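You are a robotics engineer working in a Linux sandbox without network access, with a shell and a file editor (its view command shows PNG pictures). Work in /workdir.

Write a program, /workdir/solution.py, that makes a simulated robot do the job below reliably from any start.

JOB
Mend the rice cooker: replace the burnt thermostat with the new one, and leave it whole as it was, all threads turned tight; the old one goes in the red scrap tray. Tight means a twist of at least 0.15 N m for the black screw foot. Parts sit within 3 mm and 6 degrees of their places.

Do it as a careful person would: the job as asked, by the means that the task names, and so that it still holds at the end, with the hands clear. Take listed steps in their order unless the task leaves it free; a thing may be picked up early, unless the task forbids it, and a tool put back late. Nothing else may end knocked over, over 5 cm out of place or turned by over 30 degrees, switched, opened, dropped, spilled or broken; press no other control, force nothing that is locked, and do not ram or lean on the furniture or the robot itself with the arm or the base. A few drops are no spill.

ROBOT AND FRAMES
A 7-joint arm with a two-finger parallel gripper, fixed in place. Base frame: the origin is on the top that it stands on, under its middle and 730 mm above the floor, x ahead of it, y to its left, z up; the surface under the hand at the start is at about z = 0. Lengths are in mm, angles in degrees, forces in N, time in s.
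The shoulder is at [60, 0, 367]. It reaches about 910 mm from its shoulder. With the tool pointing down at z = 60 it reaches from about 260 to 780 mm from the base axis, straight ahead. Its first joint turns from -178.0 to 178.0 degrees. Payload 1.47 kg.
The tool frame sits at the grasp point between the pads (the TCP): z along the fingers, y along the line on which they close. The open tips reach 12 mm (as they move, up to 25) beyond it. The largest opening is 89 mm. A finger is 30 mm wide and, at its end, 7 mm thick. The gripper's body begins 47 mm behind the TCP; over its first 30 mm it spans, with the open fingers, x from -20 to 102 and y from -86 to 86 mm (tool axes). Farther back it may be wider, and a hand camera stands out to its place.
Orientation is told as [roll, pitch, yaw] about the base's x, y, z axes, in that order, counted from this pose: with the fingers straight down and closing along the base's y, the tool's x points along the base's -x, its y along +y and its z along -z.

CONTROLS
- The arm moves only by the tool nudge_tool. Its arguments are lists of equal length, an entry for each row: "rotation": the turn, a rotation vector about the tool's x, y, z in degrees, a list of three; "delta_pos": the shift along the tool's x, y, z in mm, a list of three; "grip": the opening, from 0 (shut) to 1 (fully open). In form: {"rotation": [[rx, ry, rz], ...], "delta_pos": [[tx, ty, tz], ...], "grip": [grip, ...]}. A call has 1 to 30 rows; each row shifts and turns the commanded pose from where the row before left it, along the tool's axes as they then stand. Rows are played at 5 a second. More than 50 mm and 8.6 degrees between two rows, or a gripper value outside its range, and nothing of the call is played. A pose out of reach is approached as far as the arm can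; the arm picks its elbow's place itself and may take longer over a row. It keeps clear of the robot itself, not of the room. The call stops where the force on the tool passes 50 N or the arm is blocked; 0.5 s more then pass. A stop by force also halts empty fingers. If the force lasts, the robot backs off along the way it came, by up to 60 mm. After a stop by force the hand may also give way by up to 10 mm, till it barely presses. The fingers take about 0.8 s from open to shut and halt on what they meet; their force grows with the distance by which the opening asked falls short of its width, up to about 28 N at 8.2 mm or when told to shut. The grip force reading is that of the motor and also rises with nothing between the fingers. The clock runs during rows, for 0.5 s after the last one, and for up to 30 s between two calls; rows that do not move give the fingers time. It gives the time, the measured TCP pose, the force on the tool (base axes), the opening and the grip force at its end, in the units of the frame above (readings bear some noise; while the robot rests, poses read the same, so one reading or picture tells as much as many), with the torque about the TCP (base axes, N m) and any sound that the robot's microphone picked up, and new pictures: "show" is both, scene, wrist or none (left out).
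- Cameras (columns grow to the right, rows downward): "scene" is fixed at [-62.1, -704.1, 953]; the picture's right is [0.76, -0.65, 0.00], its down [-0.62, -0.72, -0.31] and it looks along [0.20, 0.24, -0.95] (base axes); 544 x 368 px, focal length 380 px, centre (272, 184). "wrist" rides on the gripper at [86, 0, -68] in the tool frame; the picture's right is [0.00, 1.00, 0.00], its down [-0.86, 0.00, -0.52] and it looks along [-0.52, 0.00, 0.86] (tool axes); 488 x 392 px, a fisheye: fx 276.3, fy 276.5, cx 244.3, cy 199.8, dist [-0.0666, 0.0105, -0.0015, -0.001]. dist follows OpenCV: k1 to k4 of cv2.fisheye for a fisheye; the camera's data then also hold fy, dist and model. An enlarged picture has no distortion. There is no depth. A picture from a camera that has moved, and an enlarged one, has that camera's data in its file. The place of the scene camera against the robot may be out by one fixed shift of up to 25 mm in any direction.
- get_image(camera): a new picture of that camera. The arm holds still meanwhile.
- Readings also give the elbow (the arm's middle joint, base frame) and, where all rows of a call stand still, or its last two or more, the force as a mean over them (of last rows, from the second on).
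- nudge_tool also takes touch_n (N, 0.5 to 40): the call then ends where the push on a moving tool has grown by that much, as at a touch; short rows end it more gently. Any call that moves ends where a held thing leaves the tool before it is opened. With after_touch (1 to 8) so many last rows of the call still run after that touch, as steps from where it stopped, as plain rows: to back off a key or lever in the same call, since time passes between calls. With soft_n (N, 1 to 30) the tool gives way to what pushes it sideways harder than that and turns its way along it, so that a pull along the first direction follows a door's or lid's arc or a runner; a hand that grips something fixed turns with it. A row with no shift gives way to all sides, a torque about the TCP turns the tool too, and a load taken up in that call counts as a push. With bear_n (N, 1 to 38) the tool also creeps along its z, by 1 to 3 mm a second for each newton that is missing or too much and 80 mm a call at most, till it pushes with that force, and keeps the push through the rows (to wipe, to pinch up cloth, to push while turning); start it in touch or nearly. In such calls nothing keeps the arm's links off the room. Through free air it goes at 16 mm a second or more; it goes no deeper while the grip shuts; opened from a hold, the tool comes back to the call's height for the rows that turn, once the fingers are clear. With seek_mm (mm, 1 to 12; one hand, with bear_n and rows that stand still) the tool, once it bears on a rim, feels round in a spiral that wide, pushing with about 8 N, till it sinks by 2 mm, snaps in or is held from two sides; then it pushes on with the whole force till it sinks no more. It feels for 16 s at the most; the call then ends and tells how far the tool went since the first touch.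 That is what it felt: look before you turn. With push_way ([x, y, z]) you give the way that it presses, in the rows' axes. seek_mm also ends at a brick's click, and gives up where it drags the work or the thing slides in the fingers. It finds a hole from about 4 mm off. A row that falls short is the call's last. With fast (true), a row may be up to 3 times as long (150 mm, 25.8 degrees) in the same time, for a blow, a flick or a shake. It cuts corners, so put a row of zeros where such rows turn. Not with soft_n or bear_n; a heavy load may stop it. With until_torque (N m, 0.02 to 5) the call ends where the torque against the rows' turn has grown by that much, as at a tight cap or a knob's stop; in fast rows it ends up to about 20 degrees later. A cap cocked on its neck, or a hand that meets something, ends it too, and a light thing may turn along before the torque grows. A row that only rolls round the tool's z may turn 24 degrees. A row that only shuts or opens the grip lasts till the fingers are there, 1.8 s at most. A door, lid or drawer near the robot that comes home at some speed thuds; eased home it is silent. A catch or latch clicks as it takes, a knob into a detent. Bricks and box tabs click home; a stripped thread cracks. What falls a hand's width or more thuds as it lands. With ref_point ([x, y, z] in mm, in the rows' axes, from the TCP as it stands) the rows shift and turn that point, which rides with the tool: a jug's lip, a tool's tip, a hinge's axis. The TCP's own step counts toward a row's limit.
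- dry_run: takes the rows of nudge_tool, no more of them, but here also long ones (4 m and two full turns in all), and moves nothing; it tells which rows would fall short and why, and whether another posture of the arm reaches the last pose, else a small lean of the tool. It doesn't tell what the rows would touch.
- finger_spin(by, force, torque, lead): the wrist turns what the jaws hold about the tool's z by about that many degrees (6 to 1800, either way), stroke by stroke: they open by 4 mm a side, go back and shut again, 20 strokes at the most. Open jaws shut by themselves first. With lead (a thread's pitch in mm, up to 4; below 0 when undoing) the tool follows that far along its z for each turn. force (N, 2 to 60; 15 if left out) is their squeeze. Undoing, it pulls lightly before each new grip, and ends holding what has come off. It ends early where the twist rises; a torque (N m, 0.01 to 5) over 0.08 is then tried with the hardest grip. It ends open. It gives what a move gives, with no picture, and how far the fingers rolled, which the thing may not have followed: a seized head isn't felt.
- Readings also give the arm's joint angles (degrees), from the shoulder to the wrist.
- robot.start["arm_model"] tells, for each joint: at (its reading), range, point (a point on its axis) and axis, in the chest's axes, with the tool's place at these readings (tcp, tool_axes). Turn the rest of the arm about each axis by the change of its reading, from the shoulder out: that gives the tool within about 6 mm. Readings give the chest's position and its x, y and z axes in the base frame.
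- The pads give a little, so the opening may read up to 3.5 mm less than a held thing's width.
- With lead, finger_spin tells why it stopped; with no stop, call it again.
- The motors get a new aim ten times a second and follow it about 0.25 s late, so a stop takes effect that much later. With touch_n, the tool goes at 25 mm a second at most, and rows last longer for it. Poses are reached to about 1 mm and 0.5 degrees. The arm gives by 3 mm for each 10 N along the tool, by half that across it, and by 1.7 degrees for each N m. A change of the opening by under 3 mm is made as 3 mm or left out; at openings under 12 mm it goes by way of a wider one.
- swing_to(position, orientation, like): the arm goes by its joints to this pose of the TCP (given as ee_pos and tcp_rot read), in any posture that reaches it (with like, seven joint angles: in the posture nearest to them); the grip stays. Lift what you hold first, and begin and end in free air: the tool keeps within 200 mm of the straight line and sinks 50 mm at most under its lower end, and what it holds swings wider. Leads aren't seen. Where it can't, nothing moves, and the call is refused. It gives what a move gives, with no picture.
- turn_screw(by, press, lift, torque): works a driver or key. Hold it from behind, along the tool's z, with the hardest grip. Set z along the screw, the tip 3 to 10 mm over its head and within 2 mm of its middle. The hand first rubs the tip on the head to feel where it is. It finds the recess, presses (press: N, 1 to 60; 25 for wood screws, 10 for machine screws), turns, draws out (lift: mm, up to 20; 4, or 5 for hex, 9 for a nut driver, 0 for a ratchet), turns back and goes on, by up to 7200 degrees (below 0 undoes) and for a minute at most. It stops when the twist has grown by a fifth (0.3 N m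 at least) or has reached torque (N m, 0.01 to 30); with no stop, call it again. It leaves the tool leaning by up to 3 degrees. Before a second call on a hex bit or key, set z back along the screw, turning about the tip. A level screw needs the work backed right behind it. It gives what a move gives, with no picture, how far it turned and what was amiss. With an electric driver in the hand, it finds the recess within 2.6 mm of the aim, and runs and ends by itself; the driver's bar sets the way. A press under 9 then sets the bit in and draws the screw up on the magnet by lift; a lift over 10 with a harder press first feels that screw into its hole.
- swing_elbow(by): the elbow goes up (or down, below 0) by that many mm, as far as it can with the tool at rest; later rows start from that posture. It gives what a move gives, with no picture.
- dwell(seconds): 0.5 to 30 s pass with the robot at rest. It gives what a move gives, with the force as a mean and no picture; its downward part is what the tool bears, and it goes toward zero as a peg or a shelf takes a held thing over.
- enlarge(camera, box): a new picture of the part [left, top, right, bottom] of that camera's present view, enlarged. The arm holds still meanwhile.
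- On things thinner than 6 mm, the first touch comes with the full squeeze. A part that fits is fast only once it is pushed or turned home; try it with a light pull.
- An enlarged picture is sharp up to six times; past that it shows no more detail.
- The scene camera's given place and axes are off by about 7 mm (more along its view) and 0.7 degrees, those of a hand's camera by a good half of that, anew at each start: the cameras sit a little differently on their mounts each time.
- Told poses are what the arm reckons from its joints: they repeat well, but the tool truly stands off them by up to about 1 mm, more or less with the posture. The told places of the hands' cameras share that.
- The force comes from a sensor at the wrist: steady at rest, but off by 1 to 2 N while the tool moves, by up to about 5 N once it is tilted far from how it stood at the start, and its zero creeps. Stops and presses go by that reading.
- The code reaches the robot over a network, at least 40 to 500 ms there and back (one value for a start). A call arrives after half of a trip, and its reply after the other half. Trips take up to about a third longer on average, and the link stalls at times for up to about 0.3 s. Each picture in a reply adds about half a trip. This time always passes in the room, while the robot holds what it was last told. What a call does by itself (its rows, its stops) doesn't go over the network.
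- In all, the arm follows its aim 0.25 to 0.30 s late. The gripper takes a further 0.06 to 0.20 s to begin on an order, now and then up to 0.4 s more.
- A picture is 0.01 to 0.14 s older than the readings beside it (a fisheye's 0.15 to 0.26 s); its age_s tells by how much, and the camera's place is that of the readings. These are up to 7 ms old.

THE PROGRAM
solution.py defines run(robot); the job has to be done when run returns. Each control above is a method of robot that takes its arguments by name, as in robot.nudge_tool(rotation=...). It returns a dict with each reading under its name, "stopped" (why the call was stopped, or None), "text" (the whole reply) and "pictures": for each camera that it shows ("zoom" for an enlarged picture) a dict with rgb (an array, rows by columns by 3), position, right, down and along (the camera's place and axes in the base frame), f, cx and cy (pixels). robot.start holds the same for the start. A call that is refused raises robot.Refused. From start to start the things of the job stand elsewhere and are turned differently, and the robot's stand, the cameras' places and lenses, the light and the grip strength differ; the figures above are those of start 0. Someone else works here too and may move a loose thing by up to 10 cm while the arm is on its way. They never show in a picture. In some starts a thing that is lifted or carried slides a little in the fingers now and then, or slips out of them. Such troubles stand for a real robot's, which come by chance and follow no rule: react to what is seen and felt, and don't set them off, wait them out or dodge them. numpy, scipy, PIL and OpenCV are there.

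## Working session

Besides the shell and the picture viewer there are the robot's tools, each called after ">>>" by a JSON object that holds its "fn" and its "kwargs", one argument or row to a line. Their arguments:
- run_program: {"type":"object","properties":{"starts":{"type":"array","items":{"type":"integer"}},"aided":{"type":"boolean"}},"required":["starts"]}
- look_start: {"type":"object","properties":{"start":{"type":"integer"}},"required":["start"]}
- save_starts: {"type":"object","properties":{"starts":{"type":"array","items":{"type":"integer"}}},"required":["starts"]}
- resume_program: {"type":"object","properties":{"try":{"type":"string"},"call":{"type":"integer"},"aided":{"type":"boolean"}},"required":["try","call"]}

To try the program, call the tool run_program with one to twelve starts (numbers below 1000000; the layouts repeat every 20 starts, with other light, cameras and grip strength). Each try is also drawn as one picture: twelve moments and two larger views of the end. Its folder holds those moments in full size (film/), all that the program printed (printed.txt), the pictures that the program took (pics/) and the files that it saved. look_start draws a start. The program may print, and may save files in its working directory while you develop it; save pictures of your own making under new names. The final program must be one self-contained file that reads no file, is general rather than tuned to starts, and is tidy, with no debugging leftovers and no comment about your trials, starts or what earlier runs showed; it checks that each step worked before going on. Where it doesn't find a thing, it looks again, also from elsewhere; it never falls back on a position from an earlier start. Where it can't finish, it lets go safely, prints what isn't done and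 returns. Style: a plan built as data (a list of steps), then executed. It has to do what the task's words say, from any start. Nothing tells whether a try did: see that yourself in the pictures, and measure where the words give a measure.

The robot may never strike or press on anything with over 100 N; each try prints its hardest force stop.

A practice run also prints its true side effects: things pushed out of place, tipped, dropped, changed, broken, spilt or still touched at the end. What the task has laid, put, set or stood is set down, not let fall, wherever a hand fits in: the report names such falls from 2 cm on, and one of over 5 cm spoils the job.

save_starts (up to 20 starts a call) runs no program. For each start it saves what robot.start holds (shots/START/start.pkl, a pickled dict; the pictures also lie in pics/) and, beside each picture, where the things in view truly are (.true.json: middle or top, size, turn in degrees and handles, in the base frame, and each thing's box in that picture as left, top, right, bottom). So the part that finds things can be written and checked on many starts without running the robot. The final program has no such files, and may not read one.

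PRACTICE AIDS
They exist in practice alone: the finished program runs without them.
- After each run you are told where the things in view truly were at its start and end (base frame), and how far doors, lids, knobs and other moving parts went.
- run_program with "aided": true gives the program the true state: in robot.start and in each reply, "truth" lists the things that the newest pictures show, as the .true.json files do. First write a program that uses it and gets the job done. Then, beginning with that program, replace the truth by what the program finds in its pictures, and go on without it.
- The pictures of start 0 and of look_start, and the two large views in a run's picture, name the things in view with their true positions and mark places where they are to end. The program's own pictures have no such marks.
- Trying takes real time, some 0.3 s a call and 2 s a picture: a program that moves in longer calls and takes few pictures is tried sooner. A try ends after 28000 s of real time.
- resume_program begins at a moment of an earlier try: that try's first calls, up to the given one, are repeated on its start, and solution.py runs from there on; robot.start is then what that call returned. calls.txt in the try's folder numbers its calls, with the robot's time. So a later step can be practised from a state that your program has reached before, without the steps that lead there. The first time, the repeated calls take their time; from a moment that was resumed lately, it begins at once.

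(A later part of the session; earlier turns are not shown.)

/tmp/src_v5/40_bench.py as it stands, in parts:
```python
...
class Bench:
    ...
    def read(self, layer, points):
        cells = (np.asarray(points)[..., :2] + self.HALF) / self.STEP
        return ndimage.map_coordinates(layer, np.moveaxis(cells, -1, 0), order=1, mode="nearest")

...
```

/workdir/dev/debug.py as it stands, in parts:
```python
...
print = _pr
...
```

>>> {"fn": "run_program", "kwargs": {
  "starts": [200,201,202,203,204,205,206,207,208,209,210,211]
}}

```text
start 200: the program ran to its end; ended at 986 s after 637 calls; force stops 0; side effects: none; picture: runs/032_start200/film.png
truly, at the start (base frame, mm): new thermostat middle [178.0, -780.0, 14.0], turned -49.0 degrees; cream base shell middle [217.0, -380.0, 107.0], turned -90.0 degrees; metal bridge middle [217.0, -380.0, 103.0], turned -90.0 degrees; black screw foot middle [277.0, -380.0, 121.0], turned -90.0 degrees; black screw foot middle [187.0, -432.0, 121.0], turned -90.0 degrees; black screw foot middle [187.0, -328.0, 121.0], turned -90.0 degrees; scrap tray top [276.0, -610.0, 4.0], turned 0.0 degrees; large yellow transformer middle [363.0, -102.0, 27.0], turned 90.0 degrees; black round capacitor middle [309.0, -102.0, 22.0], turned -90.0 degrees; green round capacitor middle [201.0, -102.0, 25.0], turned 90.0 degrees; finned heat sink middle [364.0, -34.0, 28.0], turned -90.0 degrees; rice cooker leaflet middle [501.0, -554.0, 133.0], turned -95.0 degrees; yellow block capacitor middle [309.0, -34.0, 22.0], turned 0.0 degrees; large brown capacitor middle [255.0, -34.0, 32.0], turned 0.0 degrees; short white header middle [147.0, -102.0, 18.0], turned -90.0 degrees; small teal transformer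 middle [201.0, -34.0, 22.0], turned -90.0 degrees
truly, at the end (base frame, mm): cream base shell middle [217.0, -380.0, 107.0], turned -90.0 degrees; black screw foot middle [277.0, -380.0, 122.0], turned -66.0 degrees; black screw foot middle [187.0, -432.0, 122.0], turned -138.0 degrees; black screw foot middle [187.0, -328.0, 122.0], turned -135.0 degrees; burnt thermostat middle [276.0, -610.0, 18.0], turned -90.0 degrees; scrap tray top [276.0, -610.0, 4.0], turned 0.0 degrees; rice cooker leaflet middle [501.0, -554.0, 133.0], turned -95.0 degrees; red scrap tray middle [276.0, -610.0, 13.0], turned 0.0 degrees
The rice cooker is mended.
cpu 18

start 201: the program ran to its end; ended at 968 s after 617 calls; force stops 0; side effects: none; picture: runs/032_start201/film.png
truly, at the start (base frame, mm): new thermostat middle [719.0, 57.0, 14.0], turned -44.0 degrees; cream base shell middle [480.0, 217.0, 107.0], turned 0.0 degrees; black screw foot middle [480.0, 277.0, 121.0], turned 0.0 degrees; black screw foot middle [532.0, 187.0, 121.0], turned 0.0 degrees; black screw foot middle [428.0, 187.0, 121.0], turned 0.0 degrees; scrap tray top [824.0, 143.0, 4.0], turned 174.0 degrees; short white header middle [202.0, 147.0, 18.0], turned 0.0 degrees; green round capacitor middle [202.0, 201.0, 25.0], turned 180.0 degrees
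truly, at the end (base frame, mm): cream base shell middle [481.0, 217.0, 107.0], turned 0.0 degrees; black screw foot middle [480.0, 277.0, 122.0], turned 30.0 degrees; black screw foot middle [532.0, 187.0, 122.0], turned 13.0 degrees; black screw foot middle [428.0, 187.0, 122.0], turned 69.0 degrees; burnt thermostat middle [804.0, 145.0, 18.0], turned -6.0 degrees; scrap tray top [824.0, 143.0, 4.0], turned 174.0 degrees; red scrap tray middle [824.0, 143.0, 13.0], turned 174.0 degrees
The rice cooker is mended.
cpu 17

start 202: the program ran to its end; ended at 1055 s after 630 calls; force stops 0; side effects: none; picture: runs/032_start202/film.png
truly, at the start (base frame, mm): new thermostat middle [411.0, -354.0, 14.0], turned -77.0 degrees; cream base shell middle [267.0, -230.0, 107.0], turned -90.0 degrees; black screw foot middle [327.0, -230.0, 121.0], turned -90.0 degrees; black screw foot middle [237.0, -282.0, 121.0], turned -90.0 degrees; black screw foot middle [237.0, -178.0, 121.0], turned -90.0 degrees; scrap tray top [231.0, -591.0, 4.0], turned -8.0 degrees; rice cooker leaflet middle [572.0, -369.0, 133.0], turned -92.0 degrees
truly, at the end (base frame, mm): cream base shell middle [267.0, -231.0, 107.0], turned -90.0 degrees; black screw foot middle [327.0, -230.0, 122.0], turned 39.0 degrees; black screw foot middle [237.0, -282.0, 122.0], turned 88.0 degrees; black screw foot middle [237.0, -178.0, 122.0], turned -127.0 degrees; burnt thermostat middle [230.0, -591.0, 18.0], turned -98.0 degrees; scrap tray top [231.0, -591.0, 4.0], turned -8.0 degrees; red scrap tray middle [231.0, -591.0, 13.0], turned -8.0 degrees; rice cooker leaflet middle [572.0, -369.0, 133.0], turned -92.0 degrees
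The rice cooker is mended.
cpu 18

start 203: the program ran to its end; ended at 1153 s after 706 calls; force stops 0; side effects: none; picture: runs/032_start203/film.png
truly, at the start (base frame, mm): new thermostat middle [579.0, -288.0, 14.0], turned 42.0 degrees; cream base shell middle [493.0, -115.0, 107.0], turned -45.0 degrees; black screw foot middle [535.0, -73.0, 121.0], turned -45.0 degrees; black screw foot middle [508.0, -173.0, 121.0], turned -45.0 degrees; black screw foot middle [435.0, -100.0, 121.0], turned -45.0 degrees; scrap tray top [710.0, -263.0, 4.0], turned 173.0 degrees; green round capacitor middle [285.0, 70.0, 25.0], turned 135.0 degrees; short white header middle [247.0, 32.0, 18.0], turned -45.0 degrees; rice cooker leaflet middle [776.0, -30.0, 133.0], turned -50.0 degrees; black round capacitor middle [361.0, 146.0, 22.0], turned -45.0 degrees; red scrap tray middle [710.0, -263.0, 13.0], turned 173.0 degrees; large yellow transformer middle [399.0, 185.0, 27.0], turned 135.0 degrees; black round capacitor middle [199.0, 80.0, 22.0], turned 45.0 degrees; small teal transformer middle [237.0, 118.0, 22.0], turned -45.0 degrees; large brown capacitor middle [275.0, 156.0, 32.0], turned 45.0 degrees
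truly, at the end (base frame, mm): cream base shell middle [492.0, -115.0, 107.0], turned -45.0 degrees; black screw foot middle [535.0, -73.0, 122.0], turned -67.0 degrees; black screw foot middle [508.0, -173.0, 122.0], turned 68.0 degrees; black screw foot middle [435.0, -100.0, 121.0], turned 123.0 degrees; burnt thermostat middle [710.0, -263.0, 18.0], turned -97.0 degrees; scrap tray top [710.0, -263.0, 4.0], turned 173.0 degrees; red scrap tray middle [710.0, -263.0, 13.0], turned 173.0 degrees; rice cooker leaflet middle [776.0, -30.0, 133.0], turned -50.0 degrees
take_off foot 3: it slipped out of the fingers
The rice cooker is mended.
cpu 28

start 204: the program ran to its end; ended at 955 s after 623 calls; force stops 0; side effects: none; picture: runs/032_start204/film.png
truly, at the start (base frame, mm): new thermostat middle [134.0, -578.0, 14.0], turned -134.0 degrees; cream base shell middle [267.0, -330.0, 107.0], turned -90.0 degrees; black screw foot middle [327.0, -330.0, 121.0], turned -90.0 degrees; black screw foot middle [237.0, -382.0, 121.0], turned -90.0 degrees; black screw foot middle [237.0, -278.0, 121.0], turned -90.0 degrees; scrap tray top [280.0, -543.0, 4.0], turned -19.0 degrees
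truly, at the end (base frame, mm): cream base shell middle [267.0, -330.0, 107.0], turned -90.0 degrees; black screw foot middle [327.0, -330.0, 122.0], turned 64.0 degrees; black screw foot middle [237.0, -382.0, 121.0], turned -83.0 degrees; black screw foot middle [237.0, -278.0, 122.0], turned -51.0 degrees; burnt thermostat middle [281.0, -544.0, 18.0], turned -109.0 degrees; scrap tray top [280.0, -544.0, 4.0], turned -19.0 degrees; rice cooker leaflet middle [547.0, -513.0, 133.0], turned -98.0 degrees; red scrap tray middle [280.0, -544.0, 13.0], turned -19.0 degrees
The rice cooker is mended.
cpu 18

start 205: the program ran to its end; ended at 1073 s after 622 calls; force stops 0; side effects: none; picture: runs/032_start205/film.png
truly, at the start (base frame, mm): new thermostat middle [191.0, -554.0, 14.0], turned 142.0 degrees; cream base shell middle [217.0, -280.0, 107.0], turned -90.0 degrees; black screw foot middle [277.0, -280.0, 121.0], turned -90.0 degrees; black screw foot middle [187.0, -332.0, 121.0], turned -90.0 degrees; black screw foot middle [187.0, -228.0, 121.0], turned -90.0 degrees; scrap tray top [80.0, -435.0, 4.0], turned 58.0 degrees; rice cooker leaflet middle [452.0, -485.0, 133.0], turned -92.0 degrees; red scrap tray middle [80.0, -435.0, 13.0], turned 58.0 degrees
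truly, at the end (base frame, mm): cream base shell middle [217.0, -281.0, 107.0], turned -90.0 degrees; black screw foot middle [277.0, -280.0, 122.0], turned 42.0 degrees; black screw foot middle [187.0, -332.0, 122.0], turned 54.0 degrees; black screw foot middle [187.0, -228.0, 122.0], turned -144.0 degrees; burnt thermostat middle [80.0, -435.0, 18.0], turned -31.0 degrees; scrap tray top [80.0, -435.0, 4.0], turned 58.0 degrees; red scrap tray middle [80.0, -435.0, 13.0], turned 58.0 degrees; rice cooker leaflet middle [452.0, -485.0, 133.0], turned -92.0 degrees
The rice cooker is mended.
cpu 18

start 206: the program ran to its end; ended at 1015 s after 628 calls; force stops 0; side effects: none; picture: runs/032_start206/film.png
truly, at the start (base frame, mm): new thermostat middle [130.0, -515.0, 14.0], turned -5.0 degrees; cream base shell middle [267.0, -380.0, 107.0], turned -90.0 degrees; black screw foot middle [327.0, -380.0, 121.0], turned -90.0 degrees; black screw foot middle [237.0, -432.0, 121.0], turned -90.0 degrees; black screw foot middle [237.0, -328.0, 121.0], turned -90.0 degrees; scrap tray top [107.0, -722.0, 4.0], turned -5.0 degrees; rice cooker leaflet middle [538.0, -521.0, 133.0], turned -87.0 degrees
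truly, at the end (base frame, mm): cream base shell middle [267.0, -380.0, 107.0], turned -90.0 degrees; black screw foot middle [327.0, -380.0, 122.0], turned -33.0 degrees; black screw foot middle [237.0, -432.0, 121.0], turned -92.0 degrees; black screw foot middle [237.0, -328.0, 122.0], turned 60.0 degrees; burnt thermostat middle [106.0, -721.0, 18.0], turned -95.0 degrees; scrap tray top [107.0, -722.0, 4.0], turned -5.0 degrees; red scrap tray middle [107.0, -722.0, 13.0], turned -5.0 degrees
The rice cooker is mended.
cpu 17

start 207: the program ran to its end; ended at 1001 s after 626 calls; force stops 0; side effects: none; picture: runs/032_start207/film.png
truly, at the start (base frame, mm): new thermostat middle [271.0, -550.0, 14.0], turned -48.0 degrees; cream base shell middle [217.0, -380.0, 107.0], turned -90.0 degrees; black screw foot middle [277.0, -380.0, 121.0], turned -90.0 degrees; black screw foot middle [187.0, -432.0, 121.0], turned -90.0 degrees; black screw foot middle [187.0, -328.0, 121.0], turned -90.0 degrees; scrap tray top [104.0, -657.0, 4.0], turned 13.0 degrees
truly, at the end (base frame, mm): cream base shell middle [217.0, -381.0, 107.0], turned -90.0 degrees; black screw foot middle [277.0, -380.0, 122.0], turned 42.0 degrees; black screw foot middle [187.0, -432.0, 122.0], turned -152.0 degrees; black screw foot middle [187.0, -328.0, 122.0], turned -134.0 degrees; burnt thermostat middle [104.0, -656.0, 18.0], turned -77.0 degrees; scrap tray top [104.0, -657.0, 4.0], turned 13.0 degrees; red scrap tray middle [104.0, -657.0, 13.0], turned 13.0 degrees; rice cooker leaflet middle [447.0, -578.0, 133.0], turned -92.0 degrees
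The rice cooker is mended.
cpu 18

start 208: the program ran to its end; ended at 1082 s after 637 calls; force stops 0; side effects: none; picture: runs/032_start208/film.png
truly, at the start (base frame, mm): new thermostat middle [282.0, -475.0, 14.0], turned 19.0 degrees; cream base shell middle [217.0, -280.0, 107.0], turned -90.0 degrees; black screw foot middle [277.0, -280.0, 121.0], turned -90.0 degrees; black screw foot middle [187.0, -332.0, 121.0], turned -90.0 degrees; black screw foot middle [187.0, -228.0, 121.0], turned -90.0 degrees; scrap tray top [91.0, -484.0, 4.0], turned -93.0 degrees; rice cooker leaflet middle [475.0, -342.0, 133.0], turned -103.0 degrees
truly, at the end (base frame, mm): cream base shell middle [217.0, -281.0, 107.0], turned -90.0 degrees; black screw foot middle [277.0, -280.0, 122.0], turned 156.0 degrees; black screw foot middle [187.0, -332.0, 122.0], turned 44.0 degrees; burnt thermostat middle [100.0, -485.0, 18.0], turned -3.0 degrees; scrap tray top [91.0, -485.0, 4.0], turned -93.0 degrees; red scrap tray middle [91.0, -485.0, 13.0], turned -93.0 degrees
The rice cooker is mended.
cpu 18

start 209: the program ran to its end; ended at 1065 s after 612 calls; force stops 0; side effects: none; picture: runs/032_start209/film.png
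truly, at the start (base frame, mm): new thermostat middle [112.0, -662.0, 14.0], turned 66.0 degrees; cream base shell middle [267.0, -330.0, 107.0], turned -90.0 degrees; black screw foot middle [327.0, -330.0, 121.0], turned -90.0 degrees; black screw foot middle [237.0, -382.0, 121.0], turned -90.0 degrees; black screw foot middle [237.0, -278.0, 121.0], turned -90.0 degrees; scrap tray top [166.0, -512.0, 4.0], turned -42.0 degrees; red scrap tray middle [166.0, -512.0, 13.0], turned -42.0 degrees; rice cooker leaflet middle [535.0, -459.0, 133.0], turned -86.0 degrees
truly, at the end (base frame, mm): cream base shell middle [266.0, -330.0, 107.0], turned -90.0 degrees; black screw foot middle [237.0, -382.0, 122.0], turned 107.0 degrees; black screw foot middle [237.0, -278.0, 122.0], turned 180.0 degrees; burnt thermostat middle [176.0, -516.0, 18.0], turned -132.0 degrees; scrap tray top [166.0, -512.0, 4.0], turned -42.0 degrees; red scrap tray middle [166.0, -512.0, 13.0], turned -42.0 degrees; rice cooker leaflet middle [535.0, -459.0, 133.0], turned -86.0 degrees
The rice cooker is mended.
cpu 19

start 210: the program ran to its end; ended at 1018 s after 641 calls; force stops 0; side effects: none; picture: runs/032_start210/film.png
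truly, at the start (base frame, mm): new thermostat middle [683.0, 102.0, 14.0], turned 88.0 degrees; cream base shell middle [480.0, 217.0, 107.0], turned 0.0 degrees; black screw foot middle [480.0, 277.0, 121.0], turned 0.0 degrees; black screw foot middle [532.0, 187.0, 121.0], turned 0.0 degrees; black screw foot middle [428.0, 187.0, 121.0], turned 0.0 degrees; scrap tray top [677.0, 227.0, 4.0], turned 41.0 degrees
truly, at the end (base frame, mm): cream base shell middle [480.0, 217.0, 107.0], turned 0.0 degrees; black screw foot middle [480.0, 277.0, 122.0], turned -60.0 degrees; black screw foot middle [532.0, 187.0, 122.0], turned -148.0 degrees; black screw foot middle [428.0, 187.0, 122.0], turned -150.0 degrees; burnt thermostat middle [676.0, 227.0, 18.0], turned -48.0 degrees; scrap tray top [677.0, 227.0, 4.0], turned 41.0 degrees; red scrap tray middle [677.0, 227.0, 13.0], turned 41.0 degrees; rice cooker leaflet middle [630.0, 428.0, 133.0], turned -3.0 degrees
The rice cooker is mended.
cpu 18

start 211: the program ran to its end; ended at 1051 s after 637 calls; force stops 0; side effects: none; picture: runs/032_start211/film.png
truly, at the start (base frame, mm): new thermostat middle [382.0, 35.0, 14.0], turned 142.0 degrees; cream base shell middle [592.0, 214.0, 107.0], turned -135.0 degrees; black screw foot middle [634.0, 172.0, 121.0], turned -135.0 degrees; black screw foot middle [534.0, 199.0, 121.0], turned -135.0 degrees; black screw foot middle [607.0, 272.0, 121.0], turned -135.0 degrees; scrap tray top [561.0, 40.0, 4.0], turned 130.0 degrees
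truly, at the end (base frame, mm): cream base shell middle [593.0, 214.0, 107.0], turned -135.0 degrees; metal bridge middle [592.0, 214.0, 103.0], turned -135.0 degrees; black screw foot middle [634.0, 172.0, 122.0], turned 134.0 degrees; black screw foot middle [534.0, 199.0, 121.0], turned 109.0 degrees; black screw foot middle [607.0, 272.0, 122.0], turned 100.0 degrees; burnt thermostat middle [559.0, 40.0, 18.0], turned -139.0 degrees; scrap tray top [561.0, 40.0, 4.0], turned 130.0 degrees; rice cooker leaflet middle [709.0, -72.0, 133.0], turned -132.0 degrees; red scrap tray middle [561.0, 40.0, 13.0], turned 130.0 degrees
The rice cooker is mended.
cpu 18
```

```bash
cd /workdir; cat > dev/check.py <<'E'
import re,glob,sys,numpy as np
for f in sorted(glob.glob(f'/workdir/runs/{sys.argv[1]}*/log.txt')):
    L=open(f).read(); 
    tq=[max(float(x) for x in re.findall(r'Tz(\S+)',seg)) for seg in re.split(r' > screw_on',L)[1:]]
    fz=max(np.linalg.norm([float(x) for x in m.split()]) for m in re.findall(r' F\[(.*?)\]',L))
    seeks=[re.findall(r"> insert \['(.*?)'",L[:m.start()])[-1] for m in re.finditer('seek_mm',L)]
    seat=[(round(float(np.hypot(float(a),float(b))),1),round(float(c),1)) for a,b,c in re.findall(r'SEATED True \[(\S+) (\S+) (\S+)\]',L)]
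    print(f.split('/')[-2][-3:],'Tz',tq,'Fmax',round(fz),'snap',L.count('snap'),'seeks',seeks,'studs',re.findall(r'STUD .* share (\S+)',L),'worst seat',max(s[0] for s in seat),max(abs(s[1]) for s in seat),len(seat))
E
python dev/check.py 032
```

```text
200 Tz [0.38, 0.5, 0.35] Fmax 22 snap 1 seeks [] studs ['1.00', '0.99', '0.99'] worst seat 1.0 1.2 7
201 Tz [0.46, 0.43, 0.34] Fmax 20 snap 1 seeks [] studs ['0.98', '1.00', '0.91'] worst seat 0.3 0.5 7
202 Tz [0.31, 0.31, 0.34] Fmax 25 snap 1 seeks [] studs ['0.99', '0.98', '0.98'] worst seat 0.9 0.5 7
203 Tz [0.45, 0.45, 0.43] Fmax 25 snap 1 seeks [] studs ['0.99', '1.00', '0.99'] worst seat 0.6 0.4 7
204 Tz [0.43, 0.4, 0.35] Fmax 17 snap 1 seeks ['foot 1', 'foot 3'] studs ['1.00', '0.93', '0.90'] worst seat 0.7 0.8 7
205 Tz [0.31, 0.41, 0.39] Fmax 29 snap 1 seeks ['foot 1'] studs ['1.00', '1.00', '1.00'] worst seat 0.8 0.9 7
206 Tz [0.38, 0.42, 0.49] Fmax 28 snap 1 seeks [] studs ['1.00', '1.00', '0.99'] worst seat 0.5 0.5 7
207 Tz [0.33, 0.37, 0.48] Fmax 19 snap 1 seeks [] studs ['1.00', '0.91', '0.95'] worst seat 0.5 0.7 7
208 Tz [0.32, 0.4, 0.32] Fmax 27 snap 1 seeks ['bridge'] studs ['0.99', '0.99', '1.00'] worst seat 0.5 0.3 7
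209 Tz [0.5, 0.33, 0.38] Fmax 18 snap 1 seeks [] studs ['1.00', '1.00', '0.99'] worst seat 0.4 1.2 7
210 Tz [0.32, 0.48, 0.44] Fmax 13 snap 1 seeks ['foot 1'] studs ['0.99', '0.99', '0.93'] worst seat 0.6 0.8 7
211 Tz [0.33, 0.4, 0.49] Fmax 28 snap 1 seeks [] studs ['0.95', '0.88', '0.96'] worst seat 0.7 0.8 7
```

View /workdir/runs/032_start209/film.png

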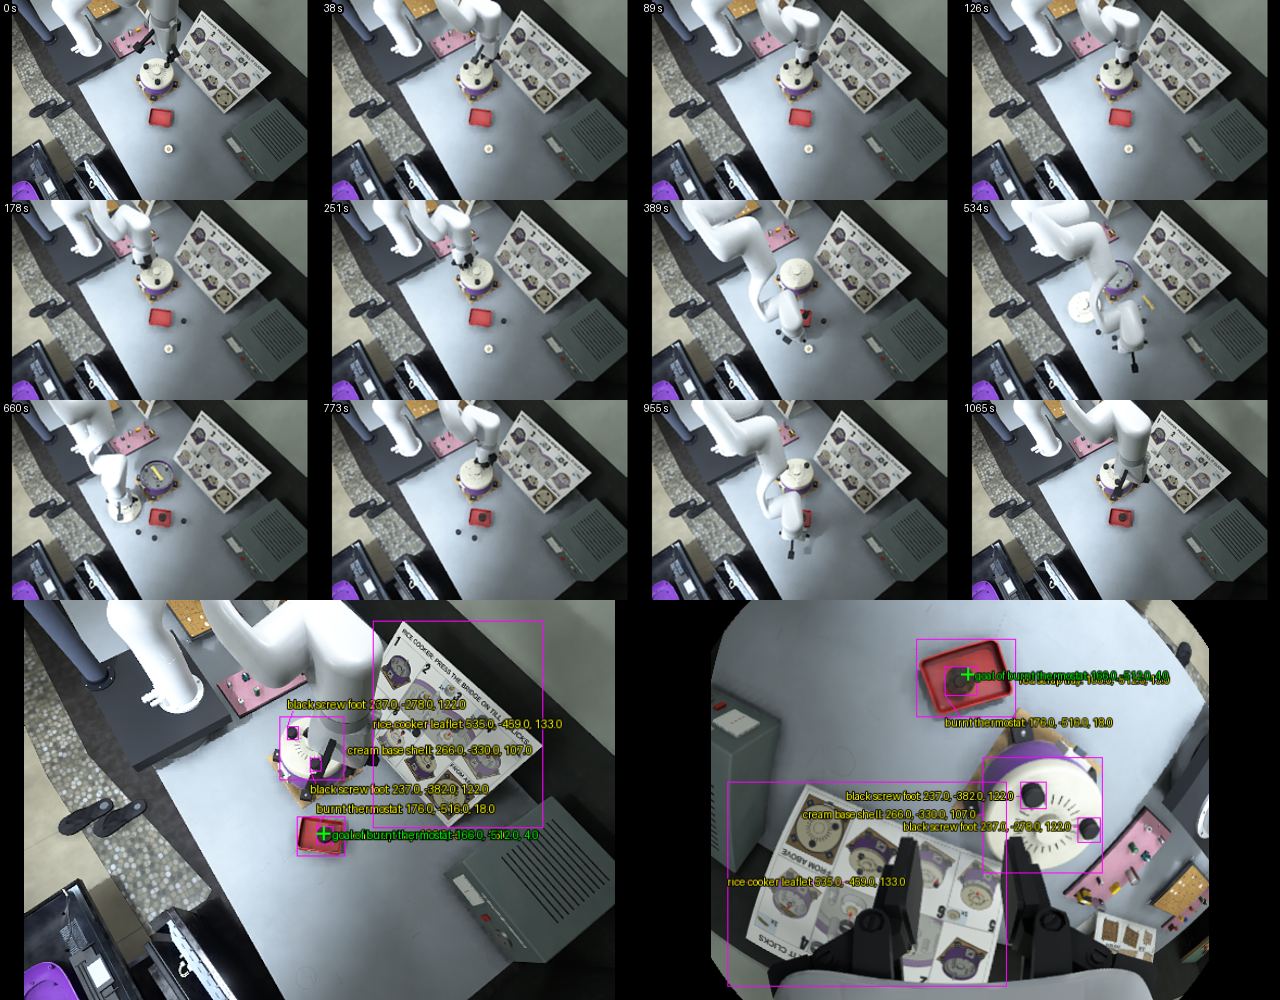

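```bash
cd /workdir && cat dev/build.sh && dev/build.sh && wc -l solution.py && python -c "import ast;ast.parse(open('solution.py').read())" && grep -n -i -E "open\(|debug|truth|pickle|imwrite|\.save|start [0-9]|trial|earlier run" solution.py; python -m pyflakes solution.py 2>/dev/null; sed -n 1,140p solution.py
```

```text
#!/bin/bash
cd /workdir
cat src/*.py "$@" > solution.py
python -c "import ast;ast.parse(open('solution.py').read())" && wc -l solution.py
1695 solution.py
1695 solution.py
363:        trial = apply(x)
364:        return np.concatenate([((view.project(trial.carry(points)) - found) * normal).sum(1) / view.slack(trial.place)
"""Replaces the burnt thermostat of an upturned rice cooker. Lengths are in mm, angles in degrees, forces in N.

The hand camera is first calibrated on the vent slots of the base shell. Every part is then found by fitting its
edges to a fresh picture, set down by touch, and looked at again before the next step of PLAN begins.
"""
import contextlib
import itertools
import math
from collections import namedtuple
from dataclasses import dataclass, replace

import cv2
import numpy as np
from scipy import ndimage
from scipy.optimize import least_squares
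from scipy.spatial.transform import Rotation

PLAN = [
    ("survey", "bench"),
    ("take_off", "foot 1"),
    ("take_off", "foot 2"),
    ("take_off", "foot 3"),
    ("take_off", "shell"),
    ("take_off", "bridge"),
    ("take_off", "spring"),
    ("scrap", "burnt thermostat"),
    ("put_in", "new thermostat"),
    ("put_in", "spring"),
    ("clip_on", "bridge"),
    ("put_in", "shell"),
    ("screw_on", "foot 1"),
    ("screw_on", "foot 2"),
    ("screw_on", "foot 3"),
    ("scrap", "burnt thermostat"),
]
ATTEMPTS = 7

# The robot.
SHOULDER = np.array([60.0, 0.0, 367.0])
ARM_LENGTH = 632.0      # shoulder to wrist, short of a full stretch
WRIST_OFFSET = 76.0     # from the wrist's bend to the tool's axis
WRIST_TO_TCP = 247.0
NEAREST = 215.0         # least distance of the TCP from the first joint's axis
STAND_HALF_WIDTH = 170.0
ROLL_RANGE = 155.0
STROKE_END = 143.0      # wrist roll at either end of a screwing stroke
FULL_OPENING = 88.7
NARROW_GAP = 6.0        # how much wider than a part the fingers open where room is short
FISHEYE_RADIUS = 262
MOUNT_PLAY = np.array([4, 4, 4, 0.5, 0.5, 0.5])
STIFFNESS = 3.3         # N for each mm that the arm gives along the tool
TRAVEL_HEIGHT = 180.0
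SWING_HEIGHT = 260.0
SURVEY_HEIGHT = 330.0
GRASP_TILTS = (0, 12, 18, 24, 30, 36, 42, -15, -28)
BACKWARD_TILT = -30.0   # as far as the hand can lean at the table with its camera beneath

# The cooker, upside down in its cradle, and the tray.
CLAMP_TOP = 30.0
THERMOSTAT_SEAT = 64.0
HEATER_PLATE = 72.0
SPRING_SEAT = 86.0
BRIDGE_SEAT = 99.0
SHELL_SEAT = 89.0
FOOT_SEAT = 112.0
STUD_CIRCLE = 60.0
CLEAR_OF_COOKER = 150.0
THREAD_PITCH = 1.0
SEATING_PLAY = 1.8
TIGHT = 0.27            # N m
TRAY_FLOOR = 4.0
# ---------------------------------------------------------------- geometry


def turn(axis, degrees):
    return Rotation.from_euler(axis, degrees, degrees=True).as_matrix()


def heading(degrees):
    return np.array([math.cos(math.radians(degrees)), math.sin(math.radians(degrees)), 0.0])


def wrap(angle, period=360.0):
    return (angle + period / 2) % period - period / 2


def at(xy, z):
    return np.array([xy[0], xy[1], z], float)


def apart(a, b):
    return math.hypot(a[0] - b[0], a[1] - b[1])


def distances(points, xy):
    """How far each point is from that place, seen from above."""
    return np.linalg.norm(points[..., :2] - xy[:2], axis=-1)


def sample(image, uv):
    """Bilinear look-up at an array of pixel places."""
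    flat = np.clip(uv.reshape(-1, 2), -1e4, 1e4).astype(np.float32)
    count = len(flat)
    flat = np.concatenate([flat, np.zeros((-count % 1024, 2), np.float32)]).reshape(-1, 1024, 2)
    out = cv2.remap(image, flat, None, cv2.INTER_LINEAR, borderMode=cv2.BORDER_REPLICATE)
    return out.reshape(flat.shape[0] * 1024, -1)[:count].reshape(uv.shape[:-1] + image.shape[2:])


class Lens:
    """A camera at one place: maps base-frame points to pixels."""

    def __init__(self, data, size, mount=None):
        self.told_place = np.array(data["position"], float)
        self.told_axes = np.array([data["right"], data["down"], data["along"]], float).T
        self.focal = np.array([data["f"], data.get("fy", data["f"])])
        self.centre = np.array([data["cx"], data["cy"]]) - 0.5
        self.dist = data.get("dist") if data.get("model") == "fisheye" else None
        self.size = np.array(size)
        self.remount(np.zeros(6) if mount is None else mount)

    def remount(self, mount):
        """Corrects the told pose by a shift (mm) and a turn (degrees) in the camera's axes."""
        self.place = self.told_place + self.told_axes @ mount[:3]
        self.axes = self.told_axes @ Rotation.from_rotvec(mount[3:], degrees=True).as_matrix()

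    def project(self, points):
        q = (points - self.place) @ self.axes
        if self.dist is None:
            scale = 1 / np.maximum(q[..., 2], 1e-3)
        else:
            off = np.maximum(np.hypot(q[..., 0], q[..., 1]), 1e-9)
            angle = np.minimum(np.arctan2(off, q[..., 2]), 1.5)
            scale = angle * np.polyval([*self.dist[::-1], 1], angle ** 2) / off
        return q[..., :2] * scale[..., None] * self.focal + self.centre

    def inside(self, uv, rim=2):
        ok = np.all((uv > rim) & (uv < self.size - 1 - rim), axis=-1)
        if self.dist is not None:
            ok &= np.linalg.norm(uv - self.centre, axis=-1) < FISHEYE_RADIUS
        return ok
```

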